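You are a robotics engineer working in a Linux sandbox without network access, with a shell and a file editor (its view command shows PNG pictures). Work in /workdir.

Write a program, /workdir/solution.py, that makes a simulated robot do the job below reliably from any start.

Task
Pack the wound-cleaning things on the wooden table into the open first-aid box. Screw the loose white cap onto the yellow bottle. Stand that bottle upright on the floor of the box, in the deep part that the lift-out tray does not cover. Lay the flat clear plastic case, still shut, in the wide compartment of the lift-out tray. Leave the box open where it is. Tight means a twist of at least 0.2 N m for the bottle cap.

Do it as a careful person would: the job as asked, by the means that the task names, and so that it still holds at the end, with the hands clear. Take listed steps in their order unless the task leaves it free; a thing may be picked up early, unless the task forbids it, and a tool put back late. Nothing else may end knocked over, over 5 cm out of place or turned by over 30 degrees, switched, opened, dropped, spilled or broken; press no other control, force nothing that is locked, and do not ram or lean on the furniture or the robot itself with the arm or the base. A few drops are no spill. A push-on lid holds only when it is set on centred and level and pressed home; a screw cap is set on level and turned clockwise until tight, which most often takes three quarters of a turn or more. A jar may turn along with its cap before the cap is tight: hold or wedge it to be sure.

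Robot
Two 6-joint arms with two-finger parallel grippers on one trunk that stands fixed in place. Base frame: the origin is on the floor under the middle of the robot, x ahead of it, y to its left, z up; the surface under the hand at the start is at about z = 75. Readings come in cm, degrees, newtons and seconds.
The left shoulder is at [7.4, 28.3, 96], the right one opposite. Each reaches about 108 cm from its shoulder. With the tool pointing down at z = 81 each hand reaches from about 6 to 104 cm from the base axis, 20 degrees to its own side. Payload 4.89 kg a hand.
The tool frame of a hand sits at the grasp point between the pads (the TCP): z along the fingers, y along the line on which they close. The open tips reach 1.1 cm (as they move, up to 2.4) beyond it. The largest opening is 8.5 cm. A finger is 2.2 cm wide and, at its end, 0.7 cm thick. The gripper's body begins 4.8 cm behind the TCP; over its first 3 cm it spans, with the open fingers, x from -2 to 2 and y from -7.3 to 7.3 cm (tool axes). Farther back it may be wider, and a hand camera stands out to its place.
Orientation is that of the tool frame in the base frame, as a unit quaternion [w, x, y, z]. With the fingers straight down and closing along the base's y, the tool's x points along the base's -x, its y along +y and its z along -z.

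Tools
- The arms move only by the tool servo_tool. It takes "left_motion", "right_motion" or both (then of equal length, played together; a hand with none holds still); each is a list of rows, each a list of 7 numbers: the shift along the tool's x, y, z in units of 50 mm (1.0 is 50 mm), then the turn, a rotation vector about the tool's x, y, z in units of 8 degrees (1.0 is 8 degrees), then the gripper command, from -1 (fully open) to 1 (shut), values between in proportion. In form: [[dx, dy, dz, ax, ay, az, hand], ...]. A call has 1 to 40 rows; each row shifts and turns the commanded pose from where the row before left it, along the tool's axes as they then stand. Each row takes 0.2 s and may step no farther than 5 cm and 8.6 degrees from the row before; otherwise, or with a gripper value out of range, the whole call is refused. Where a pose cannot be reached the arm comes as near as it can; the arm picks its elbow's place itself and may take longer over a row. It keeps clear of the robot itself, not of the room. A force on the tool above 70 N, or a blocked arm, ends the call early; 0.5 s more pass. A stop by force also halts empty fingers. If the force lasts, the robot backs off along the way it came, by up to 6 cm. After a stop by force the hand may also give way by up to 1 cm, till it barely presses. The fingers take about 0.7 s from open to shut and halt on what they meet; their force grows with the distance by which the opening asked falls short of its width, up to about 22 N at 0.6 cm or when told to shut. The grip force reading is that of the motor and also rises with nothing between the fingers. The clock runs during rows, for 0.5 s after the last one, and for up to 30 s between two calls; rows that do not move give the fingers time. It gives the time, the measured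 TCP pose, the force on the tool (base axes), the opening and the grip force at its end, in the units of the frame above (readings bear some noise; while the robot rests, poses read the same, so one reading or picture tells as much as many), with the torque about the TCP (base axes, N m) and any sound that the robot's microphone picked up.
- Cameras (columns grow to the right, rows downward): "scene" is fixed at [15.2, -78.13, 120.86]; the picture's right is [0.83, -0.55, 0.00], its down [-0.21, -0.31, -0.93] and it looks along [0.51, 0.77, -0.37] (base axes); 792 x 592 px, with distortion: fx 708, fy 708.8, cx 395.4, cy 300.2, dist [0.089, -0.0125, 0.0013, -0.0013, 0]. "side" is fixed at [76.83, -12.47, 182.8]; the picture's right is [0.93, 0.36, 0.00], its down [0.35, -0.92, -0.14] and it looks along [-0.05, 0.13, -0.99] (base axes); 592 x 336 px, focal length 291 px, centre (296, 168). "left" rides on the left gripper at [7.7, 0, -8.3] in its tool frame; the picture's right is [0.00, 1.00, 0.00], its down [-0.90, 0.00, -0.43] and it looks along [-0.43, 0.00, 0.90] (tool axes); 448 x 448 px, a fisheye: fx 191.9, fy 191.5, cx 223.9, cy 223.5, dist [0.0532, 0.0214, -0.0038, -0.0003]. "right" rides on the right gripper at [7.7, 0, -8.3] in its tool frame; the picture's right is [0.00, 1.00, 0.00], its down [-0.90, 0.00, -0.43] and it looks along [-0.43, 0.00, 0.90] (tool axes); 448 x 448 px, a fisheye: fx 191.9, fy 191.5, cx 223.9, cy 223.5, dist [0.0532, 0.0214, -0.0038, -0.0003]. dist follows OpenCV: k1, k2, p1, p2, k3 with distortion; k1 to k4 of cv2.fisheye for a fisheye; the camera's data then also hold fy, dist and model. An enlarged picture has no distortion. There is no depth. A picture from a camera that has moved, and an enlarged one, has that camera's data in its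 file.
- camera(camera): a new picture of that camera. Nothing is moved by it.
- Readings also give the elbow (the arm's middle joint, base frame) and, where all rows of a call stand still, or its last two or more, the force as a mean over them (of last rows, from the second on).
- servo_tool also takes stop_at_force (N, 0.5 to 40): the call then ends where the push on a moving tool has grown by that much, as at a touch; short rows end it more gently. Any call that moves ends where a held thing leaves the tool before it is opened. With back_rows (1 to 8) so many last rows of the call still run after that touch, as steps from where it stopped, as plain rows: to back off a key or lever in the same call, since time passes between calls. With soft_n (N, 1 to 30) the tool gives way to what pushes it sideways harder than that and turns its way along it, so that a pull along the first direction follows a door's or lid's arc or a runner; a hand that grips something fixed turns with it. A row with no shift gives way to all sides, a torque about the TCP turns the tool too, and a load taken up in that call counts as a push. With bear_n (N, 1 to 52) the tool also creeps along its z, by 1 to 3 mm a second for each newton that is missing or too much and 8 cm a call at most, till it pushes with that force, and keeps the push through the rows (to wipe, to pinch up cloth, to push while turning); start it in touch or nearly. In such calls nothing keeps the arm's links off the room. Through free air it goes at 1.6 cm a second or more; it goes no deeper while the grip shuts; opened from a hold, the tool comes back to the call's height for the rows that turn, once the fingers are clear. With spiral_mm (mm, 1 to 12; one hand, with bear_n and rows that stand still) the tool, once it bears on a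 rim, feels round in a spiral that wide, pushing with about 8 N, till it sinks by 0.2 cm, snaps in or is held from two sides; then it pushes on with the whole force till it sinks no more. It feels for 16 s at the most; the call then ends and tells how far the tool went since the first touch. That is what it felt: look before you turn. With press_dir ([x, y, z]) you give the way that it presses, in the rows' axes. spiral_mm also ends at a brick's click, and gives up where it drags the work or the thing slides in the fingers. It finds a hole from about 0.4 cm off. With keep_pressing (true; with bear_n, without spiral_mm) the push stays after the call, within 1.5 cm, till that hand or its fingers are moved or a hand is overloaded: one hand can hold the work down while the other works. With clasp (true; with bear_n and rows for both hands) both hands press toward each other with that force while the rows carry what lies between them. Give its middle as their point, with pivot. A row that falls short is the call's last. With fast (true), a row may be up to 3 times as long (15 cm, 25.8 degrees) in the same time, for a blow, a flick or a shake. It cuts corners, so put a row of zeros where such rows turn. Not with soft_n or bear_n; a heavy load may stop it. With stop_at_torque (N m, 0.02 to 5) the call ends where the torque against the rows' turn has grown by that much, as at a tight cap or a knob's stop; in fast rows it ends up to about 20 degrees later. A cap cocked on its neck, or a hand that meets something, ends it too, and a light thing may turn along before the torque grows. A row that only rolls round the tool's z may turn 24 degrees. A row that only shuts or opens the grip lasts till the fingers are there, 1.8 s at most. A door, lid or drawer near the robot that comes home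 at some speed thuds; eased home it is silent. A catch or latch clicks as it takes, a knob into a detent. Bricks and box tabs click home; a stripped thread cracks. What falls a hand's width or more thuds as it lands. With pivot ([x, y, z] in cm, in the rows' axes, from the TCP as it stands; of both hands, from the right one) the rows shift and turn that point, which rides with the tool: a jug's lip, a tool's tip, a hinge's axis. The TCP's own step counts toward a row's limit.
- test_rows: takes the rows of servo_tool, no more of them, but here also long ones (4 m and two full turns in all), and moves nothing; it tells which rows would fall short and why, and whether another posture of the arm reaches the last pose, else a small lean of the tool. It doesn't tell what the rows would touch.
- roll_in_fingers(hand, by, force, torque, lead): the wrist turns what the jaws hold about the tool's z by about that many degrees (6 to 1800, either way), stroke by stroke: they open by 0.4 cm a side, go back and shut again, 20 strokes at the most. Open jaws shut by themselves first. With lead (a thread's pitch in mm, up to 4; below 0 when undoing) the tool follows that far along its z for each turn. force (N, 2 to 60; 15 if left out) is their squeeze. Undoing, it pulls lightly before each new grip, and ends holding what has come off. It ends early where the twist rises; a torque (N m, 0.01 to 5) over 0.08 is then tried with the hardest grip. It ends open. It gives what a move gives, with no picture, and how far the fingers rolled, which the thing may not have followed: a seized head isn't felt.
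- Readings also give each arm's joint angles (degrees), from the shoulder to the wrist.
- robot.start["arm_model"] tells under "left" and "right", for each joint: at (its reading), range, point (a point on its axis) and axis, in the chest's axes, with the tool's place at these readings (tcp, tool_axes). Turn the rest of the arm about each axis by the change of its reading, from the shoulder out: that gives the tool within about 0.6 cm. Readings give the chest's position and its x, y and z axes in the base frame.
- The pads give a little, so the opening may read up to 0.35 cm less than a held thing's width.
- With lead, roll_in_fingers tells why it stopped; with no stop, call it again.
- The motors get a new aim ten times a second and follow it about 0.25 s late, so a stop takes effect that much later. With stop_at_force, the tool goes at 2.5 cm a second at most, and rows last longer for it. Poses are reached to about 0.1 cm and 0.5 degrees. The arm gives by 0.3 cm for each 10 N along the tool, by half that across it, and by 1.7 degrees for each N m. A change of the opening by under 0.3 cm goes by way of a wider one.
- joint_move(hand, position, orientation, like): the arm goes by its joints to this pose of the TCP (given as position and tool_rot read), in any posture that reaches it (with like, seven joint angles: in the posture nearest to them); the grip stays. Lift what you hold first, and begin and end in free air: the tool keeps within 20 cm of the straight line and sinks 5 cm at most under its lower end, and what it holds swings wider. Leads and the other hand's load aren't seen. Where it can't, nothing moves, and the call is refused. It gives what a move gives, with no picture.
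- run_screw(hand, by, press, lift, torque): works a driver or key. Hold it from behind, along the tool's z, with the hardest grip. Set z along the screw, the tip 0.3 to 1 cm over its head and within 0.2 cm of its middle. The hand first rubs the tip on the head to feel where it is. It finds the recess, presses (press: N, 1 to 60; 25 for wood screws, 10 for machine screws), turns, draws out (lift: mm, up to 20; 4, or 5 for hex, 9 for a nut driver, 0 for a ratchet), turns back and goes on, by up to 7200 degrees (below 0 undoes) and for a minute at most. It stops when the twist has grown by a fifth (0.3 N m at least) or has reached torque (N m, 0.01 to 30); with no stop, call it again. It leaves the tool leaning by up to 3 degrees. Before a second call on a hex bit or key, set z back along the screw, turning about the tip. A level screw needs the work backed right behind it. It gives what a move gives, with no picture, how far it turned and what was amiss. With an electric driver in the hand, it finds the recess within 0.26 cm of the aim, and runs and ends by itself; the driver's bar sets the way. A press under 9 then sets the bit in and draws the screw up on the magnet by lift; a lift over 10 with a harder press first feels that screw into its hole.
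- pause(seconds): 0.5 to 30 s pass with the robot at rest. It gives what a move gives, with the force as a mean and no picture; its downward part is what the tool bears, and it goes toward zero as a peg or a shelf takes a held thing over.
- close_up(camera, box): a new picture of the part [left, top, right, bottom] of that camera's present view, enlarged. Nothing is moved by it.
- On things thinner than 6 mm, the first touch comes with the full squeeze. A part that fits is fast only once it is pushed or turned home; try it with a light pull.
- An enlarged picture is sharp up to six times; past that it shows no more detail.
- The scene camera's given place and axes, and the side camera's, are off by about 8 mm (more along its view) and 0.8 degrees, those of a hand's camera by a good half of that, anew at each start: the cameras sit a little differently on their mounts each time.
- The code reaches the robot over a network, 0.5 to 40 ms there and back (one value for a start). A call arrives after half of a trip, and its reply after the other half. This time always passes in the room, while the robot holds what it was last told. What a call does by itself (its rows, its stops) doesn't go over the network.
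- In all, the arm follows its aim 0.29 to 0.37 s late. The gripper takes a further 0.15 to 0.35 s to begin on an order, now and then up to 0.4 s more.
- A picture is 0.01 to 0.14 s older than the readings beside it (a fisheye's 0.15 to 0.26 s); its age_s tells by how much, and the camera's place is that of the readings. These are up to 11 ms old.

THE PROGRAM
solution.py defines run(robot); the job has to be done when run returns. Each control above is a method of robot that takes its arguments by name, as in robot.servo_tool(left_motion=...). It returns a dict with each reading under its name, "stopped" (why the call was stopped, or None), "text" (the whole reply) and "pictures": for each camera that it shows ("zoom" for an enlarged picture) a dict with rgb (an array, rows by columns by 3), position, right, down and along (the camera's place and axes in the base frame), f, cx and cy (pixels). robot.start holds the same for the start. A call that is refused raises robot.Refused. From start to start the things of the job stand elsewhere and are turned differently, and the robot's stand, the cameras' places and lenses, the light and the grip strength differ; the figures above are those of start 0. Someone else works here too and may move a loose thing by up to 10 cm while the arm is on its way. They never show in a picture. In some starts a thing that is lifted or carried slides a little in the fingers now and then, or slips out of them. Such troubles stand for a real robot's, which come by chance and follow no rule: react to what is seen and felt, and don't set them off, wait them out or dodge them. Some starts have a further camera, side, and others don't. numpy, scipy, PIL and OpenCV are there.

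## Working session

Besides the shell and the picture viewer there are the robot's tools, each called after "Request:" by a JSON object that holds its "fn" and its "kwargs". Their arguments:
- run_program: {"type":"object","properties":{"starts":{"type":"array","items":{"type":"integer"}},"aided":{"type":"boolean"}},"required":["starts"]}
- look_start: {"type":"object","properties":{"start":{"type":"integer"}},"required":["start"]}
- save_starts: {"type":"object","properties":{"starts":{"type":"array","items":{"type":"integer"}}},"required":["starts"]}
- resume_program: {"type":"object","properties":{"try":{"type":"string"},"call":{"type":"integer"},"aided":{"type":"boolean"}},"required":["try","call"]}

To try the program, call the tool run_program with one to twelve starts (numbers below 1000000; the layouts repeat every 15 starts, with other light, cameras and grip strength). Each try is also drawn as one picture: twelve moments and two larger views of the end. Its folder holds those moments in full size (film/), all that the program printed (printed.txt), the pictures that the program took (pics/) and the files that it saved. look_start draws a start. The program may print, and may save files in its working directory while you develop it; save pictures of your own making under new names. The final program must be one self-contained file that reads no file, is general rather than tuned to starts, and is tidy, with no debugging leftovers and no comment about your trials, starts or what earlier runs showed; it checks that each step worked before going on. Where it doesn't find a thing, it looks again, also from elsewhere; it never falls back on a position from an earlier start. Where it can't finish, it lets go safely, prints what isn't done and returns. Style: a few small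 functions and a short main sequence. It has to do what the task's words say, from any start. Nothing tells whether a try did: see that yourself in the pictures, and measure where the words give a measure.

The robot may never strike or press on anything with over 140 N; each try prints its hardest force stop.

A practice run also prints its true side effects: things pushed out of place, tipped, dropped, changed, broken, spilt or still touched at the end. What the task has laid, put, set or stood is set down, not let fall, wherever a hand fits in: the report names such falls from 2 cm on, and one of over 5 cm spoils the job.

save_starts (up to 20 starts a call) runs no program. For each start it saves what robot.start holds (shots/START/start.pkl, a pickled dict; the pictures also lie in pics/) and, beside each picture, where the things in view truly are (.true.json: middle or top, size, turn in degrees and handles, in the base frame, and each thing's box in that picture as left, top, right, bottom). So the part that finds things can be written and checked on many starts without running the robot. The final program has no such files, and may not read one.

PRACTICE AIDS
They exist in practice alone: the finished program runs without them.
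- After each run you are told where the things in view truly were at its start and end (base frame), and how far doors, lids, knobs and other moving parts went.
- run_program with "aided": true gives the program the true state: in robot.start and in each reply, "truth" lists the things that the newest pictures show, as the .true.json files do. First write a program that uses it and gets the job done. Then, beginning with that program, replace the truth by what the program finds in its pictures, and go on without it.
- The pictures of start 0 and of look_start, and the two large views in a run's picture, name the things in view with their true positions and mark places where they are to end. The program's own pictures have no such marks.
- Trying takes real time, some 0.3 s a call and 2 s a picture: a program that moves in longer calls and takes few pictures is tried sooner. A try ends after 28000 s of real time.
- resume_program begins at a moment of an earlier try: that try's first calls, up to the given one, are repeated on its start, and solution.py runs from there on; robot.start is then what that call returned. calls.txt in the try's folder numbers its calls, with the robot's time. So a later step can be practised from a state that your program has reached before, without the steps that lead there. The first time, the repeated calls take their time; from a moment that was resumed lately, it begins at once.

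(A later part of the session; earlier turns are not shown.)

Request:
{"fn": "run_program", "kwargs": {"starts": [42,43,44,46,48,49,52,54], "aided": true}}

```text
start 42: the program ran to its end; ended at 1072 s after 594 calls; force stops 0; side effects: none; picture: runs/024_start42/film.png
truly, at the start (base frame, cm): antiseptic bottle middle [63.2, 2.4, 79.7], turned 1.0 degrees; first-aid box well top [95.6, 3.3, 75.3], turned -89.0 degrees; clear plastic case middle [69.0, -46.3, 76.1], turned -163.0 degrees; wide tray well top [95.3, 16.4, 81.8], turned -89.0 degrees; bottle cap middle [67.0, 17.9, 75.9], turned -90.0 degrees; alcohol swab sachet middle [69.6, -32.3, 75.2]; iodine swab sachet middle [72.0, -28.1, 75.8]; alcohol swab sachet middle [72.5, -27.5, 75.2]; paper scrap middle [72.8, -18.3, 75.4]; long wrapped bandage middle [66.6, -6.6, 76.2]; clear case lid middle [69.0, -46.4, 77.8], turned to -0.0 degrees (shut 0.0, open 95.0)
truly, at the end (base frame, cm): antiseptic bottle middle [93.7, 2.5, 80.0], turned -157.0 degrees; first-aid box well top [95.6, 3.3, 75.3], turned -89.0 degrees; clear plastic case middle [69.0, -46.3, 76.1], turned -163.0 degrees; wide tray well top [95.3, 16.3, 81.8], turned -89.0 degrees; clear case lid middle [69.0, -46.4, 77.8], turned to -0.0 degrees (shut 0.0, open 95.0); alcohol swab sachet middle [69.6, -32.3, 75.2]; iodine swab sachet middle [72.0, -28.1, 75.8]; alcohol swab sachet middle [72.5, -27.5, 75.2]; paper scrap middle [72.8, -18.3, 75.4]; long gauze roll middle [81.9, 29.0, 76.3]; short wrapped bandage middle [82.1, -20.5, 76.3]; long wrapped bandage middle [66.6, -6.6, 76.2]
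truly, parts that move: clear case lid turns from 0 (shut) to 95 (open) degrees: -0 at the start, -0 to -0 on the way, -0 at the end; first-aid box lid turns from 0 (shut) to 90 (open) degrees: 96.8 at the start, 96.8 to 97 on the way, 97 at the end; red latch turns from 0 (shut) to 70 (open) degrees: 70.1 at the start, 70.1 to 70.1 on the way, 70.1 at the end; red carry handle turns from 0 (shut) to 90 (open) degrees: 0.4 at the start, 0.4 to 0.5 on the way, 0.5 at the end
The cap is tight at 0.40 N m.
Beginning the step again: dropped on purpose.
Beginning the step again: the bottle had to be stood up.
Beginning the step again: dropped on purpose.
Beginning the step again: the bottle in the box is not seen where it should be.
Beginning the step again: the bottle in the box is not seen where it should be.
Beginning the step again: the bottle in the box is not seen where it should be.
Beginning the step again: the bottle in the box is not seen where it should be.
Beginning the step again: the bottle in the box is not seen where it should be.
Stopped (too many tries). Not done: standing the bottle in the box.

start 43: the program ran to its end; ended at 1189 s after 658 calls; force stops 0; side effects: none; picture: runs/024_start43/film.png
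truly, at the start (base frame, cm): antiseptic bottle middle [72.2, -1.7, 79.7], turned -111.0 degrees; first-aid box well top [90.6, 3.3, 75.3], turned -89.0 degrees; clear plastic case middle [73.4, -42.5, 76.1], turned -157.0 degrees; wide tray well top [90.3, 16.4, 81.8], turned -89.0 degrees; iodine swab sachet middle [67.0, -28.1, 75.8]; alcohol swab sachet middle [67.5, -27.5, 75.2]; alcohol swab sachet middle [64.6, -32.3, 75.2]; paper scrap middle [67.8, -18.3, 75.4]; long gauze roll middle [76.9, 29.0, 76.3]; short wrapped bandage middle [77.1, -20.5, 76.3]; clear case lid middle [73.4, -42.6, 77.8], turned to -0.0 degrees (shut 0.0, open 95.0); bottle cap middle [62.0, 17.9, 75.9], turned -90.0 degrees; bottle cap middle [90.4, -17.9, 85.7], turned -140.0 degrees; short gauze roll middle [80.2, 24.2, 76.4]; torn foil wrapper middle [71.2, -11.9, 75.3]; plaster tape roll middle [84.7, 30.0, 76.2], turned 132.0 degrees
truly, at the end (base frame, cm): antiseptic bottle middle [89.3, 3.0, 80.0], turned 100.0 degrees; first-aid box well top [90.5, 3.2, 75.3], turned -89.0 degrees; clear plastic case middle [73.4, -42.5, 76.1], turned -157.0 degrees; wide tray well top [90.3, 16.2, 81.7], turned -89.0 degrees; alcohol swab sachet middle [64.6, -32.3, 75.2]; clear case lid middle [73.4, -42.6, 77.8], turned to -0.0 degrees (shut 0.0, open 95.0); iodine swab sachet middle [67.0, -28.1, 75.8]; alcohol swab sachet middle [67.5, -27.5, 75.2]; paper scrap middle [67.8, -18.3, 75.4]; long gauze roll middle [76.9, 29.0, 76.3]; short wrapped bandage middle [77.1, -20.5, 76.3]; torn foil wrapper middle [71.2, -11.9, 75.3]; short gauze roll middle [80.2, 24.2, 76.4]; long wrapped bandage middle [62.3, -6.9, 76.3]; plaster tape roll middle [84.7, 30.0, 76.2], turned 132.0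 degrees
truly, parts that move: clear case lid turns from 0 (shut) to 95 (open) degrees: -0 at the start, -0 to -0 on the way, -0 at the end; red latch turns from 0 (shut) to 70 (open) degrees: 70.1 at the start, 70 to 70.1 on the way, 70 at the end; first-aid box lid turns from 0 (shut) to 90 (open) degrees: 96.8 at the start, 96.8 to 97.2 on the way, 97.2 at the end; red carry handle turns from 0 (shut) to 90 (open) degrees: 0.4 at the start, 0.4 to 0.5 on the way, 0.5 at the end
Beginning the step again: the cap does not go onto the neck.
The cap is tight at 0.38 N m.
Beginning the step again: dropped on purpose.
Beginning the step again: something is in the way to the fallen capped bottle.
Beginning the step again: something is in the way to the fallen capped bottle.
Beginning the step again: something is in the way to the fallen capped bottle.
Beginning the step again: something is in the way to the fallen capped bottle.
Beginning the step again: the bottle had to be stood up.
Beginning the step again: dropped on purpose.
The job is done.

start 44: the program ran to its end; ended at 580 s after 321 calls; force stops 0; side effects: none; picture: runs/024_start44/film.png
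truly, at the start (base frame, cm): antiseptic bottle middle [60.0, 28.7, 79.7], turned -178.0 degrees; first-aid box well top [95.6, 3.3, 75.3], turned -89.0 degrees; clear plastic case middle [79.5, -46.1, 76.1], turned 76.0 degrees; wide tray well top [95.3, 16.4, 81.8], turned -89.0 degrees; long wrapped bandage middle [66.6, -6.6, 76.2]; paper scrap middle [72.8, -18.3, 75.4]; torn foil wrapper middle [76.2, -11.9, 75.3]; torn paper sleeve middle [79.1, -8.6, 75.4]; iodine swab sachet middle [72.0, -28.1, 75.8]; alcohol swab sachet middle [72.5, -27.5, 75.2]; bottle cap middle [67.0, 17.9, 75.9], turned -90.0 degrees; alcohol swab sachet middle [69.6, -32.3, 75.2]; short wrapped bandage middle [82.1, -20.5, 76.3]
truly, at the end (base frame, cm): antiseptic bottle middle [94.1, 3.4, 80.0], turned 170.0 degrees; first-aid box well top [95.6, 3.3, 75.3], turned -89.0 degrees; clear plastic case middle [79.5, -46.1, 76.1], turned 76.0 degrees; wide tray well top [95.3, 16.3, 81.7], turned -89.0 degrees; alcohol swab sachet middle [69.6, -32.3, 75.2]; iodine swab sachet middle [72.0, -28.1, 75.8]; alcohol swab sachet middle [72.5, -27.5, 75.2]; clear case lid middle [79.4, -46.1, 77.8], turned to -0.0 degrees (shut 0.0, open 95.0); paper scrap middle [72.8, -18.3, 75.4]; long gauze roll middle [81.9, 29.0, 76.3]; short wrapped bandage middle [82.1, -20.5, 76.3]
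truly, parts that move: clear case lid turns from 0 (shut) to 95 (open) degrees: -0 at the start, -0 to -0 on the way, -0 at the end; first-aid box lid turns from 0 (shut) to 90 (open) degrees: 96.8 at the start, 96.8 to 97 on the way, 97 at the end; red latch turns from 0 (shut) to 70 (open) degrees: 70.1 at the start, 70 to 70.1 on the way, 70 at the end; red carry handle turns from 0 (shut) to 90 (open) degrees: 0.4 at the start, 0.4 to 0.6 on the way, 0.6 at the end
The cap is tight at 0.34 N m.
Beginning the step again: dropped on purpose.
Beginning the step again: dropped on purpose.
The job is done.

start 46: the program ran to its end; ended at 823 s after 467 calls; force stops 0; side effects: antiseptic bottle tipped; antiseptic bottle was dropped, not set down; picture: runs/024_start46/film.png
truly, at the start (base frame, cm): antiseptic bottle middle [55.7, 20.2, 79.7], turned -43.0 degrees; first-aid box well top [90.6, 8.3, 75.3], turned -89.0 degrees; clear plastic case middle [88.5, -27.7, 76.1], turned -87.0 degrees; wide tray well top [90.3, 21.4, 81.8], turned -89.0 degrees; long gauze roll middle [76.9, 34.0, 76.3]; long wrapped bandage middle [61.6, -1.6, 76.2]; short gauze roll middle [80.2, 29.2, 76.4]; plaster tape roll middle [84.7, 35.0, 76.2], turned 132.0 degrees; plaster tape roll middle [85.4, 30.8, 76.2], turned 132.0 degrees; paper scrap middle [67.8, -13.3, 75.4]; bottle cap middle [62.0, 22.9, 75.9], turned -90.0 degrees; torn foil wrapper middle [71.2, -6.9, 75.3]; iodine swab sachet middle [67.0, -23.1, 75.8]; lift-out tray middle [90.4, 19.4, 83.1], turned -89.0 degrees; torn paper sleeve middle [74.1, -3.6, 75.4]; alcohol swab sachet middle [67.5, -22.5, 75.2]
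truly, at the end (base frame, cm): antiseptic bottle middle [62.5, 13.0, 77.1], turned -69.0 degrees; first-aid box well top [90.6, 8.3, 75.3], turned -89.0 degrees; clear plastic case middle [88.5, -27.7, 76.1], turned -87.0 degrees; wide tray well top [90.3, 21.4, 81.8], turned -89.0 degrees; alcohol swab sachet middle [64.6, -27.3, 75.2]; iodine swab sachet middle [67.0, -23.1, 75.8]; alcohol swab sachet middle [67.5, -22.5, 75.2]; long gauze roll middle [76.9, 34.0, 76.3]; paper scrap middle [67.8, -13.3, 75.4]; bottle cap middle [58.6, 11.5, 77.1], turned -69.0 degrees; short gauze roll middle [80.2, 29.2, 76.4]; short wrapped bandage middle [77.1, -15.5, 76.3]; plaster tape roll middle [84.7, 35.0, 76.2], turned 132.0 degrees; clear case lid middle [88.5, -27.7, 77.8], turned to -0.0 degrees (shut 0.0, open 95.0); plaster tape roll middle [85.4, 30.8, 76.2], turned 132.0 degrees
truly, parts that move: red latch turns from 0 (shut) to 70 (open) degrees: 70.1 at the start, 70.1 to 70.1 on the way, 70.1 at the end; first-aid box lid turns from 0 (shut) to 90 (open) degrees: 96.8 at the start, 96.8 to 96.8 on the way, 96.8 at the end; clear case lid turns from 0 (shut) to 95 (open) degrees: -0 at the start, -0 to -0 on the way, -0 at the end; red carry handle turns from 0 (shut) to 90 (open) degrees: 0.4 at the start, 0.4 to 0.4 on the way, 0.4 at the end
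The cap is tight at 0.37 N m.
Beginning the step again: dropped on purpose.
Beginning the step again: the capped bottle is not seen where it should be.
Beginning the step again: the capped bottle is not seen where it should be.
Beginning the step again: the capped bottle is not seen where it should be.
Beginning the step again: the capped bottle is not seen where it should be.
Beginning the step again: the capped bottle is not seen where it should be.
Beginning the step again: the capped bottle is not seen where it should be.
Beginning the step again: the capped bottle is not seen where it should be.
Stopped (too many tries). Not done: standing the bottle in the box.

start 48: the program ran to its end; ended at 925 s after 526 calls; force stops 0; side effects: antiseptic bottle was dropped, not set down; picture: runs/024_start48/film.png
truly, at the start (base frame, cm): antiseptic bottle middle [56.4, 28.1, 79.7], turned 130.0 degrees; first-aid box well top [90.6, 3.3, 75.3], turned -89.0 degrees; clear plastic case middle [54.4, -27.0, 76.1], turned 129.0 degrees; wide tray well top [90.3, 16.4, 81.8], turned -89.0 degrees; bottle cap middle [62.0, 17.9, 75.9], turned -90.0 degrees; long wrapped bandage middle [61.6, -6.6, 76.2]; long gauze roll middle [76.9, 29.0, 76.3]; clear case lid middle [54.3, -27.0, 77.8], turned to -0.0 degrees (shut 0.0, open 95.0); paper scrap middle [67.8, -18.3, 75.4]; short gauze roll middle [80.2, 24.2, 76.4]; torn foil wrapper middle [71.2, -11.9, 75.3]; plaster tape roll middle [84.7, 30.0, 76.2], turned 132.0 degrees; iodine swab sachet middle [67.0, -28.1, 75.8]; torn paper sleeve middle [74.1, -8.6, 75.4]; alcohol swab sachet middle [67.5, -27.5, 75.2]; plaster tape roll middle [85.4, 25.8, 76.2], turned 132.0 degrees
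truly, at the end (base frame, cm): antiseptic bottle middle [87.6, 0.5, 80.3], turned 120.0 degrees; first-aid box well top [90.6, 3.3, 75.3], turned -89.0 degrees; clear plastic case middle [54.4, -27.0, 76.1], turned 129.0 degrees; wide tray well top [90.3, 16.3, 81.8], turned -89.0 degrees; clear case lid middle [54.3, -27.0, 77.8], turned to -0.0 degrees (shut 0.0, open 95.0); alcohol swab sachet middle [64.6, -32.3, 75.2]; iodine swab sachet middle [67.0, -28.1, 75.8]; alcohol swab sachet middle [67.5, -27.5, 75.2]; paper scrap middle [67.8, -18.3, 75.4]; long gauze roll middle [76.9, 29.0, 76.3]; short wrapped bandage middle [77.1, -20.5, 76.3]; torn foil wrapper middle [71.2, -11.9, 75.3]; short gauze roll middle [80.2, 24.2, 76.4]; long wrapped bandage middle [61.6, -6.6, 76.2]; plaster tape roll middle [84.7, 30.0, 76.2], turned 132.0 degrees
truly, parts that move: clear case lid turns from 0 (shut) to 95 (open) degrees: -0 at the start, -0 to -0 on the way, -0 at the end; red latch turns from 0 (shut) to 70 (open) degrees: 70.1 at the start, 70.1 to 70.1 on the way, 70.1 at the end; first-aid box lid turns from 0 (shut) to 90 (open) degrees: 96.8 at the start, 96.8 to 97 on the way, 97 at the end; red carry handle turns from 0 (shut) to 90 (open) degrees: 0.4 at the start, 0.4 to 0.5 on the way, 0.5 at the end
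The cap is tight at 0.34 N m.
Beginning the step again: dropped on purpose.
Beginning the step again: dropped on purpose.
Beginning the step again: the bottle in the box is not seen where it should be.
Beginning the step again: the bottle in the box is not seen where it should be.
Beginning the step again: the bottle in the box is not seen where it should be.
Beginning the step again: the bottle in the box is not seen where it should be.
Beginning the step again: the bottle in the box is not seen where it should be.
Beginning the step again: the bottle in the box is not seen where it should be.
Stopped (too many tries). Not done: standing the bottle in the box.

start 49: the program ran to its end; ended at 784 s after 436 calls; force stops 0; side effects: none; picture: runs/024_start49/film.png
truly, at the start (base frame, cm): antiseptic bottle middle [50.7, 28.8, 79.7], turned 147.0 degrees; first-aid box well top [85.6, 8.3, 75.3], turned -89.0 degrees; clear plastic case middle [76.3, -28.7, 76.1], turned 154.0 degrees; wide tray well top [85.3, 21.4, 81.8], turned -89.0 degrees; long wrapped bandage middle [56.6, -1.6, 76.2]; paper scrap middle [62.8, -13.3, 75.4]; torn foil wrapper middle [66.2, -6.9, 75.3]; long gauze roll middle [71.9, 34.0, 76.3]; torn paper sleeve middle [69.1, -3.6, 75.4]; iodine swab sachet middle [62.0, -23.1, 75.8]; short wrapped bandage middle [72.1, -15.5, 76.3]; alcohol swab sachet middle [62.5, -22.5, 75.2]; bottle cap middle [85.4, -12.9, 85.7], turned -140.0 degrees; short gauze roll middle [75.2, 29.2, 76.4]; plaster tape roll middle [79.7, 35.0, 76.2], turned 132.0 degrees; plaster tape roll middle [80.4, 30.8, 76.2], turned 132.0 degrees
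truly, at the end (base frame, cm): antiseptic bottle middle [84.3, 8.2, 80.0], turned 97.0 degrees; first-aid box well top [85.6, 8.3, 75.3], turned -89.0 degrees; clear plastic case middle [76.3, -28.7, 76.1], turned 154.0 degrees; wide tray well top [85.3, 21.3, 81.7], turned -89.0 degrees; alcohol swab sachet middle [59.6, -27.3, 75.2]; iodine swab sachet middle [62.0, -23.1, 75.8]; alcohol swab sachet middle [62.5, -22.5, 75.2]; long gauze roll middle [71.9, 34.0, 76.3]; clear case lid middle [76.3, -28.8, 77.8], turned to -0.0 degrees (shut 0.0, open 95.0); short gauze roll middle [75.2, 29.2, 76.4]; plaster tape roll middle [79.7, 35.0, 76.2], turned 132.0 degrees; paper scrap middle [62.8, -13.3, 75.4]; short wrapped bandage middle [72.1, -15.5, 76.3]; plaster tape roll middle [80.4, 30.8, 76.2], turned 132.0 degrees; cough syrup carton middle [87.1, -42.0, 77.1], turned -90.0 degrees; bottle cap middle [85.4, -12.9, 85.7], turned -140.0 degrees
truly, parts that move: clear case lid turns from 0 (shut) to 95 (open) degrees: -0 at the start, -0 to -0 on the way, -0 at the end; red latch turns from 0 (shut) to 70 (open) degrees: 70.1 at the start, 70.1 to 70.1 on the way, 70.1 at the end; first-aid box lid turns from 0 (shut) to 90 (open) degrees: 96.8 at the start, 96.8 to 96.9 on the way, 96.9 at the end; red carry handle turns from 0 (shut) to 90 (open) degrees: 0.4 at the start, 0.4 to 0.5 on the way, 0.5 at the end
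The cap is tight at 0.39 N m.
Beginning the step again: dropped on purpose.
Beginning the step again: the bottle had to be stood up.
Beginning the step again: dropped on purpose.
Beginning the step again: the capped bottle is not seen where it should be.
The job is done.

start 52: the program ran to its end; ended at 1038 s after 574 calls; force stops 0; side effects: spilled 39 ml or g; antiseptic bottle was dropped, not set down; something was spilt; picture: runs/024_start52/film.png
truly, at the start (base frame, cm): antiseptic bottle middle [52.8, 11.5, 79.7], turned -113.0 degrees; first-aid box well top [85.6, 8.3, 75.3], turned -89.0 degrees; clear plastic case middle [57.6, -41.6, 76.1], turned 57.0 degrees; wide tray well top [85.3, 21.4, 81.8], turned -89.0 degrees; iodine swab sachet middle [62.0, -23.1, 75.8]; alcohol swab sachet middle [62.5, -22.5, 75.2]; alcohol swab sachet middle [59.6, -27.3, 75.2]; paper scrap middle [62.8, -13.3, 75.4]; bottle cap middle [57.0, 22.9, 75.9], turned -90.0 degrees; short wrapped bandage middle [72.1, -15.5, 76.3]; clear case lid middle [57.5, -41.5, 77.8], turned to -0.0 degrees (shut 0.0, open 95.0); torn foil wrapper middle [66.2, -6.9, 75.3]; long wrapped bandage middle [56.6, -1.6, 76.2]; bottle cap middle [85.4, -12.9, 85.7], turned -140.0 degrees; torn paper sleeve middle [69.1, -3.6, 75.4]; long gauze roll middle [71.9, 34.0, 76.3]
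truly, at the end (base frame, cm): antiseptic bottle middle [84.8, 8.1, 80.0], turned -133.0 degrees; first-aid box well top [85.6, 8.3, 75.3], turned -89.0 degrees; clear plastic case middle [57.6, -41.6, 76.1], turned 57.0 degrees; wide tray well top [85.3, 21.3, 81.8], turned -89.0 degrees; clear case lid middle [57.5, -41.5, 77.8], turned to -0.0 degrees (shut 0.0, open 95.0); alcohol swab sachet middle [59.6, -27.3, 75.2]; iodine swab sachet middle [62.0, -23.1, 75.8]; alcohol swab sachet middle [62.5, -22.5, 75.2]; long gauze roll middle [71.9, 34.0, 76.3]; short gauze roll middle [75.2, 29.2, 76.4]; plaster tape roll middle [79.7, 35.0, 76.2], turned 132.0 degrees; paper scrap middle [62.8, -13.3, 75.4]; short wrapped bandage middle [72.1, -15.5, 76.3]; plaster tape roll middle [80.4, 30.8, 76.2], turned 132.0 degrees; cough syrup carton middle [87.1, -42.0, 77.1], turned -90.0 degrees; bottle cap middle [85.4, -12.9, 85.7], turned -140.0 degrees
truly, parts that move: clear case lid turns from 0 (shut) to 95 (open) degrees: -0 at the start, -0 to -0 on the way, -0 at the end; red latch turns from 0 (shut) to 70 (open) degrees: 70.1 at the start, 70.1 to 70.1 on the way, 70.1 at the end; first-aid box lid turns from 0 (shut) to 90 (open) degrees: 96.8 at the start, 96.8 to 96.8 on the way, 96.8 at the end; red carry handle turns from 0 (shut) to 90 (open) degrees: 0.4 at the start, 0.4 to 0.5 on the way, 0.5 at the end
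Beginning the step again: dropped on purpose.
Beginning the step again: the bottle had to be stood up.
The cap is tight at 0.33 N m.
Beginning the step again: dropped on purpose.
Beginning the step again: the capped bottle is not seen where it should be.
Beginning the step again: the capped bottle is not seen where it should be.
Beginning the step again: the capped bottle is not seen where it should be.
Beginning the step again: the capped bottle is not seen where it should be.
Beginning the step again: the capped bottle is not seen where it should be.
Beginning the step again: the capped bottle is not seen where it should be.
Beginning the step again: the capped bottle is not seen where it should be.
Stopped (too many tries). Not done: standing the bottle in the box.

start 54: the program ran to its end; ended at 980 s after 547 calls; force stops 0; side effects: none; picture: runs/024_start54/film.png
truly, at the start (base frame, cm): antiseptic bottle middle [61.0, 36.6, 79.7], turned 146.0 degrees; first-aid box well top [85.6, 13.3, 75.3], turned -89.0 degrees; clear plastic case middle [74.6, -22.3, 76.1], turned 111.0 degrees; wide tray well top [85.3, 26.4, 81.8], turned -89.0 degrees; long wrapped bandage middle [56.7, 3.4, 76.2]; paper scrap middle [62.8, -8.3, 75.4]; torn foil wrapper middle [66.2, -1.9, 75.3]; torn paper sleeve middle [69.1, 1.4, 75.4]; iodine swab sachet middle [62.0, -18.1, 75.8]; short wrapped bandage middle [72.1, -10.5, 76.3]; alcohol swab sachet middle [62.5, -17.5, 75.2]; bottle cap middle [85.4, -7.9, 85.7], turned -140.0 degrees; bottle cap middle [57.0, 27.9, 75.9], turned -90.0 degrees; alcohol swab sachet middle [59.6, -22.3, 75.2]; long gauze roll middle [71.9, 39.0, 76.3]; paper scrap middle [78.7, 5.4, 75.3]
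truly, at the end (base frame, cm): antiseptic bottle middle [81.5, 11.0, 80.2], turned 176.0 degrees; first-aid box well top [85.5, 13.3, 75.3], turned -89.0 degrees; clear plastic case middle [74.6, -22.3, 76.1], turned 111.0 degrees; wide tray well top [85.3, 26.3, 81.8], turned -89.0 degrees; alcohol swab sachet middle [59.6, -22.3, 75.2]; long gauze roll middle [71.9, 39.0, 76.3]; iodine swab sachet middle [62.0, -18.1, 75.8]; short gauze roll middle [75.2, 34.2, 76.4]; clear case lid middle [74.5, -22.3, 77.8], turned to -0.0 degrees (shut 0.0, open 95.0); alcohol swab sachet middle [62.5, -17.5, 75.2]; plaster tape roll middle [79.7, 40.0, 76.2], turned 132.0 degrees; plaster tape roll middle [80.4, 35.8, 76.2], turned 132.0 degrees; cough syrup carton middle [87.1, -37.0, 77.1], turned -90.0 degrees; paper scrap middle [62.8, -8.3, 75.4]; lift-out tray middle [85.3, 24.3, 83.1], turned -89.0 degrees; short wrapped bandage middle [72.1, -10.5, 76.3]
truly, parts that move: clear case lid turns from 0 (shut) to 95 (open) degrees: -0 at the start, -0 to -0 on the way, -0 at the end; red latch turns from 0 (shut) to 70 (open) degrees: 70.1 at the start, 70.1 to 70.1 on the way, 70.1 at the end; first-aid box lid turns from 0 (shut) to 90 (open) degrees: 96.8 at the start, 96.8 to 97.2 on the way, 97.2 at the end; red carry handle turns from 0 (shut) to 90 (open) degrees: 0.4 at the start, 0.4 to 0.4 on the way, 0.4 at the end; carton flap turns from 0 (shut) to 88 (open) degrees: -0 at the start, -0 to -0 on the way, -0 at the end
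Beginning the step again: dropped on purpose.
The cap is tight at 0.33 N m.
Beginning the step again: dropped on purpose.
Beginning the step again: the bottle in the box is not seen where it should be.
Beginning the step again: the bottle in the box is not seen where it should be.
Beginning the step again: the bottle in the box is not seen where it should be.
Beginning the step again: the bottle in the box is not seen where it should be.
Beginning the step again: the bottle in the box is not seen where it should be.
Beginning the step again: the bottle in the box is not seen where it should be.
Beginning the step again: the bottle in the box is not seen where it should be.
Stopped (too many tries). Not done: standing the bottle in the box.
```

```bash
cd /workdir; ls; ls runs | tail -40; wc -l src/*.py; cat dev/build.sh
```

```text
dev
pics
runs
shots
solution.py
src
start0
018_start51
018_start52
018_start53
020_start51
020_start54
020_start55
020_start56
020_start57
020_start58
020_start59
020_start60
020_start61
020_start62
020_start63
020_start64
021_start63
022_start42
022_start47
022_start48
022_start49
022_start52
022_start54
022_start56
022_start58
022_start59
022_start61
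023_start42
023_start43
023_start47
023_start49
023_start53
023_start54
024_start42
024_start43
024_start44
024_start46
024_start48
024_start49
024_start52
024_start54
   52 src/a_head.py
  277 src/b_sight.py
  140 src/c_move.py
  279 src/d_job.py
  748 total
cd /workdir; cat src/a_head.py src/b_sight.py src/c_move.py src/d_job.py > solution.py
[ "$1" = dev ] && cat dev/wrap.py >> solution.py
python3 -c "import ast;ast.parse(open('solution.py').read())"; wc -l solution.py
```

```bash
cd /workdir; cat src/a_head.py src/b_sight.py
```

```text
"""Cap the yellow bottle, stand it in the first-aid box and lay the clear case in the tray.

Things are found by fitting their outlines to the pictures of the two hand cameras. A step that
goes wrong is begun again from a fresh look at the table.
Lengths are in cm and angles in degrees, in the base frame unless said otherwise.
"""
import itertools
from contextlib import suppress
from dataclasses import dataclass

import cv2
import numpy as np
from scipy import ndimage, sparse
from scipy.optimize import least_squares
from scipy.sparse.csgraph import dijkstra
from scipy.spatial import ConvexHull
from scipy.spatial.transform import Rotation

TABLE = 75.0
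UP = np.array([0.0, 0.0, 1.0])
CELL = 0.5
MAP = np.stack(np.meshgrid(np.arange(20, 112, CELL), np.arange(-70, 65, CELL), [TABLE],
                           indexing="ij"), -1)[:, :, 0]


class Trouble(Exception):
    """The step in hand has gone wrong."""


def check(condition, otherwise):
    if not condition:
        raise Trouble(otherwise)


def turn(axes, angles):
    return Rotation.from_euler(axes, angles, degrees=True).as_matrix()


def placed(points, pose):
    """Points of a thing whose pose is (x, y, z of its foot, yaw, pitch, roll)."""
    return points @ turn("ZYX", pose[3:]).T + pose[:3]


def pose_at(offset, pose):
    """The pose of something that is set square to a thing, at an offset in the thing's axes."""
    return np.r_[placed(offset, pose), pose[3:]]


def apart(first, second):
    return np.linalg.norm(first[:2] - second[:2])


# ---------------------------------------------------------------- shapes of the things

@dataclass(frozen=True)
class Thing:
    name: str
    parts: tuple      # convex parts, the largest first: (points, the image that shows them)
    doubt: float      # a fit counts if more than this share of the outline is borne out
    yaws: int = 0     # how far it may be turned either way; 0 for a round thing

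    @property
    def round(self):
        return self.yaws == 0


def lathed(*profile):
    """Points on rings given as (radius, z)."""
    angles = np.radians(np.arange(5, 360, 10))
    return np.array([(r * np.cos(a), r * np.sin(a), z) for r, z in profile for a in angles])


def oblong(*profile):
    """Points on rounded rectangles given as (length, width, corner radius, z)."""
    return np.array([point + np.sign(point) * (length / 2 - r, width / 2 - r, 0)
                     for length, width, r, z in profile for point in lathed((r, z))])


RADIUS, WAIST = 2.15, 4.4    # of the bottle, and the height at which it is gripped from the side
BODY = lathed((1.95, 0), (RADIUS, 0.5), (RADIUS, 6), (1.9, 6.8), (1.5, 7.4), (1, 7.9))
NECK = lathed((0.97, 7.8), (0.97, 9.4))
SCREWED_HOME = 8.0           # height of the cap's lower edge on the bottle
TOP = lathed((1.43, SCREWED_HOME), (1.43, 9.7))
SHELL = oblong((11.95, 5.95, 0.8, 0), (12.25, 6.3, 1, 2.3), (12.25, 6.3, 1, 2.65))
LID = oblong((12, 6.1, 1, 2), (12, 6.1, 1, 2.4))
TUB = oblong((14, 21.5, 3, 0), (17.6, 25.5, 4.6, 9.5), (17.6, 25.5, 4.6, 10.05))

BOTTLE = Thing("bottle", ((BODY, "yellow"), (NECK, "yellow")), 0.33)
CAPPED = Thing("capped bottle", ((BODY, "yellow"), (TOP, "pale")), 0.33)
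CAP = Thing("cap", ((lathed((1.44, 0), (1.44, 1.7)), "pale"),), 0.75)
CASE = Thing("case", ((SHELL, "grey"),), 0.55, yaws=90)
BOX = Thing("box", ((TUB, "pale"),), 0.15, yaws=40)
PACKED_BOTTLE = Thing("bottle in the box", ((BODY, "warmer"), (TOP, "pale")), 0.27)
HELD_CASE = Thing("case in the hand", ((SHELL, "bluer"),), 0.4, yaws=90)
PACKED_CASE = Thing("case in the tray", ((LID, "bluer"),), 0.45, yaws=90)


def fallen(bottle):
    """The bottle as it lies on the table with its top towards -x."""
    parts = tuple(((points - WAIST * UP) @ turn("Y", 90) + RADIUS * UP, colour)
                  for points, colour in bottle.parts)
    return Thing(f"fallen {bottle.name}", parts, 0.4, yaws=180)


# ---------------------------------------------------------------- seeing

class Lens:
    """A hand camera where a picture was taken; fix is its mount's shift and turn."""

    def __init__(self, picture, fix):
        axes = np.array([picture["right"], picture["down"], picture["along"]])
        self.position = np.array(picture["position"]) + fix[:3] @ axes
        self.axes = Rotation.from_rotvec(fix[3:], degrees=True).as_matrix() @ axes
        self.focal = np.array([picture["f"], picture["fy"]])
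        self.centre = np.array([picture["cx"], picture["cy"]])
        self.dist = np.array(picture["dist"])

    def project(self, points):
        local = (points - self.position) @ self.axes.T
        off = np.linalg.norm(local[..., :2], axis=-1, keepdims=True) + 1e-9
        angle = np.arctan2(off, local[..., 2:])
        bent = angle * np.polyval([*self.dist[::-1], 1], angle ** 2)
        return local[..., :2] / off * bent * self.focal + self.centre

    def on_plane(self, pixels, z):
        flat = cv2.fisheye.undistortPoints(((pixels - self.centre) / self.focal)[None],
                                           np.eye(3), self.dist)[0]
        rays = np.c_[flat, np.ones(len(flat))] @ self.axes
        return self.position + rays * (z - self.position[2]) / rays[:, 2:]


def sample(image, pixels):
    return cv2.remap(image, pixels.astype(np.float32), None, cv2.INTER_LINEAR,
                     borderValue=np.nan)


def unhidden(picture, gap):
    """The pixels that lie inside the image circle and clear of the gripper."""
    v, u = np.indices(picture["rgb"].shape[:2]) - np.c_[[picture["cy"], picture["cx"]]][..., None]
    fingers = (v > 13) & (abs(u) > 9 * gap - 10)
    return ~fingers & (v < 100) & (np.hypot(u, v) < 214)


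def hues(picture):
    """Blue against red and green, and red against green."""
    red, green, blue = np.moveaxis(picture["rgb"].astype(np.float32) + 3, -1, 0)
    return np.stack([2 * blue / (red + green), red / green], -1)


def wood_hues(pictures):
    middle = np.concatenate([hues(p)[60:230, 110:340].reshape(-1, 2) for p in pictures])
    warm = middle[middle[:, 0] < 1.2 * np.percentile(middle[:, 0], 30)]
    return np.median(warm, 0)


class View(Lens):
    """A picture as images that are about 1 on a thing and 0 on what lies behind it.

    "pale", "grey" (pale but not green) and "yellow" show things on the wood; "bluer" and "warmer"
    show things in the white box.
    """

    def __init__(self, picture, gap, fix, wood):
        super().__init__(picture, fix)
        pale, red = np.moveaxis(hues(picture) / wood - 1, -1, 0)
        red = cv2.GaussianBlur(red, (0, 0), 1.2)
        label = np.clip(pale, 0, 0.6) * np.clip((red + 0.06) / 0.05, 0, 1)
        yellow = np.maximum(np.clip(-pale, 0, 0.6) * (red > -0.2), label)
        hidden = np.where(unhidden(picture, gap), 0, np.nan)
        tint = pale - np.median(np.append(pale[pale + hidden > 0.8], 1))
        bluer = ndimage.grey_closing(cv2.GaussianBlur(tint, (0, 0), 1), 7)
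        images = {"pale": pale, "grey": pale * np.clip((red + 0.3) / 0.08, 0, 1),
                  "yellow": ndimage.grey_closing(yellow, 5) / 0.6,
                  "bluer": np.clip(6 * bluer, 0, 1), "warmer": np.clip(-2 * tint, 0, 1)}
        self.images = {name: np.float32(image + hidden) for name, image in images.items()}


def table_matches(first, second):
    """Pixels at which two pictures show the same spots of the table."""
    step = 0.15
    x, y = first["position"][:2]
    grid = np.stack(np.meshgrid(np.arange(x - 35, x + 35, step), np.arange(y - 40, y + 40, step),
                                [TABLE + 0.3], indexing="ij"), -1)[:, :, 0]
    lenses, grains, mask = [Lens(p, np.zeros(6)) for p in (first, second)], [], True
    for picture, lens in zip((first, second), lenses):
        pixels = lens.project(grid)
        grey = np.log(np.nan_to_num(sample(picture["rgb"].mean(-1), pixels)) + 8)
        grain = cv2.GaussianBlur(grey, (0, 0), 0.8) - cv2.GaussianBlur(grey, (0, 0), 5)
        grains.append(np.clip(128 + 300 * grain, 0, 255).astype(np.uint8))
        mask = mask & (sample(np.float32(unhidden(picture, 0)), pixels) == 1)
    mask = cv2.erode(mask.astype(np.uint8), np.ones((21, 21)))
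    here = cv2.goodFeaturesToTrack(grains[0], 300, 0.002, 5, mask=mask, blockSize=7)
    if here is None:
        return [], []
    there = cv2.calcOpticalFlowPyrLK(*grains, here, None, winSize=(15, 15), maxLevel=2)[0]
    patches = [[cv2.getRectSubPix(grain, (15, 15), spot[0].tolist()) for spot in spots]
               for grain, spots in zip(grains, (here, there))]
    alike = [cv2.matchTemplate(a, b, cv2.TM_CCOEFF_NORMED)[0, 0] > 0.8 for a, b in zip(*patches)]
    return [lens.project(grid[0, 0] + np.pad(spots[alike, 0, ::-1] * step, ((0, 0), (0, 1))))
            for lens, spots in zip(lenses, (here, there))]


def mount_error(pictures):
    """The camera's shift and turn on its mount that make the pictures agree on the table."""
    pairs = [(a, b, *table_matches(a, b)) for a, b in itertools.combinations(pictures, 2)]

    def misses(fix):
        return np.concatenate([Lens(b, fix).project(Lens(a, fix).on_plane(p, TABLE + 0.3)) - q
                               for a, b, p, q in pairs if len(p)]).ravel()

    fix = least_squares(misses, np.zeros(6), loss="soft_l1", f_scale=0.3).x
    return least_squares(misses, fix, loss="cauchy", f_scale=0.2).x


def outline(view, thing, pose):
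    """For each part: its colour, spots on the thing's outline, and the outline's normals there."""
    pixels = [view.project(placed(points, pose)) for points, _ in thing.parts]
    hulls = [ConvexHull(p) for p in pixels]
    spacing = sum(hull.area for hull in hulls) / 100
    for (points, colour), hull in zip(thing.parts, hulls):
        corners = np.r_[hull.vertices, hull.vertices[0]]
        sides = np.diff(hull.points[corners], axis=0)
        lengths = np.linalg.norm(sides, axis=1, keepdims=True)
        along = np.interp(np.arange(spacing / 2, hull.area, spacing),
                          np.r_[0, lengths.cumsum()], range(len(corners)))
        side, share = along.astype(int), along[:, None] % 1
        spots = points[corners[side]] * (1 - share) + points[corners[side + 1]] * share
        normals = (sides / lengths)[side, ::-1] * (1, -1)
        at = np.c_[view.project(placed(spots, pose)), np.ones(len(spots))]
        free = np.all([(at @ h.equations.T).max(1) > (-9 if h is hull else 1) for h in hulls], 0)
        if free.any():
            yield colour, spots[free], normals[free]


def edges(view, colour, spots, normals, pose, reach):
    """The picture's edges within reach of these spots; which spots show, and which lie on one."""
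    pixels = view.project(placed(spots, pose))
    scale = view.focal[0] / np.linalg.norm(placed(spots, pose) - view.position, axis=1).mean()
    steps = np.arange(-reach * scale - 4, reach * scale + 4, 0.25)
    profiles = sample(view.images[colour], pixels[:, None] + steps[:, None] * normals[:, None])
    slopes = -4 * ndimage.gaussian_filter1d(profiles, 4, axis=1, order=1, truncate=2.5)[:, 10:-10]
    steps = steps[10:-10]
    seen = np.isfinite(slopes[:, len(steps) // 2])
    slopes = np.nan_to_num(slopes) * (1 - 0.4 * (steps / steps[0]) ** 2)
    offsets, found = steps[slopes.argmax(1)], seen & (slopes.max(1) > 0.07)
    targets = pixels + offsets[:, None] * normals
    close = found & (abs(offsets) < 0.5 + 0.08 * scale)
    return (view, spots[found], targets[found], normals[found], scale), seen.sum(), close.sum()


def fit(views, thing, pose, free=None, within=1.5):
    """Fit the thing's outline; gives the pose and the share of the outline that is borne out."""
    pose = np.array(pose, float)
    free = list(free or ((0, 1) if thing.round else (0, 1, 3)))

    def misses(values):
        pose[free] = values
        return np.concatenate([((view.project(placed(spots, pose)) - targets) * normals).sum(1)
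                               / scale for view, spots, targets, normals, scale in found])

    for reach in (*np.geomspace(within, 0.15, 5), None):
        found, seen, close = zip(*[edges(view, *part, pose, reach or 0.3)
                                   for view in views for part in outline(view, thing, pose)])
        if sum(len(f[1]) for f in found) < 20:
            return pose, 0.0
        if reach:
            pose[free] = least_squares(misses, pose[free], loss="cauchy", f_scale=reach / 4,
                                       max_nfev=12).x
    return pose, sum(close) / max(sum(seen), 40)


def top_view(views, colour, z):
    """Mean of an image over the map at a height; NaN where no picture shows it."""
    layers = [sample(view.images[colour], view.project(MAP + z * UP)) for view in views]
    return np.ma.masked_invalid(layers).mean(0).filled(np.nan)


def table_top(views):
    """The cells of the map that lie within the outline of the wood."""
    wooden = ndimage.binary_opening(top_view(views, "pale", 0) < 0.5, iterations=4)
    labels = ndimage.label(wooden)[0]
    return filled(np.argwhere(labels == np.bincount(labels[wooden]).argmax()), MAP.shape[:2])


def filled(cells, shape):
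    """An image that is true within the convex hull of some (row, column) points."""
    hull = cv2.convexHull(np.round(cells[:, ::-1]).astype(np.int32))
    return cv2.fillConvexPoly(np.zeros(shape, np.uint8), hull, 1) > 0


def guesses(views, thing):
    """The poses on the table at which the pictures look most like the thing, and how much."""
    points, colour = thing.parts[0]
    layers = [top_view(views, colour, z) for z in np.linspace(0.2, 0.9, 4) * points[:, 2].max()]
    match = np.float32(np.clip(np.nan_to_num(layers), 0, 1).mean(0) * table_top(views))
    yaws, scores = range(-thing.yaws, thing.yaws + 1, 10), []
    for yaw in yaws:
        inside = filled(placed(points, np.r_[0, 0, 0, yaw, 0, 0])[:, :2] / CELL + 40, (81, 81))
        away = ndimage.distance_transform_edt(~inside) * CELL
        around = (away > 0.4) & (away < 1.6)
        scores.append(cv2.filter2D(match, -1, inside / inside.sum() - around / around.sum()))
    best = np.max(scores, 0)
    least = max(0.55 * best.max(), 0.25)
    peaks = np.argwhere((best == ndimage.maximum_filter(best, 7)) & (best > least))
    peaks = sorted(map(tuple, peaks), key=lambda cell: -best[cell])[:8]
    ends = (0, 180) if thing.yaws == 180 else (0,)
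    return [(np.r_[MAP[cell], yaws[np.argmax([s[cell] for s in scores])] + end, 0, 0], best[cell])
            for cell in peaks for end in ends]


def locate(views, thing):
    """The thing's pose on the table, or None if the pictures don't show it."""
    within = max(1.5, thing.parts[0][0][:, :2].max() / 3)
    best, best_score = None, 0
    for guess, likeness in guesses(views, thing):
        pose, support = fit(views, thing, guess, within=within)
        if support > thing.doubt and support * likeness > best_score:
            best, best_score = pose, support * likeness
    return best


def confirm(view, thing, pose, within=1.5, free=None):
    """The thing's exact pose, which must be near the expected one."""
    seen, support = fit([view], thing, pose, free, within)
    check(support > thing.doubt and apart(seen, pose) < within,
          f"the {thing.name} is not seen where it should be")
    return seen
```

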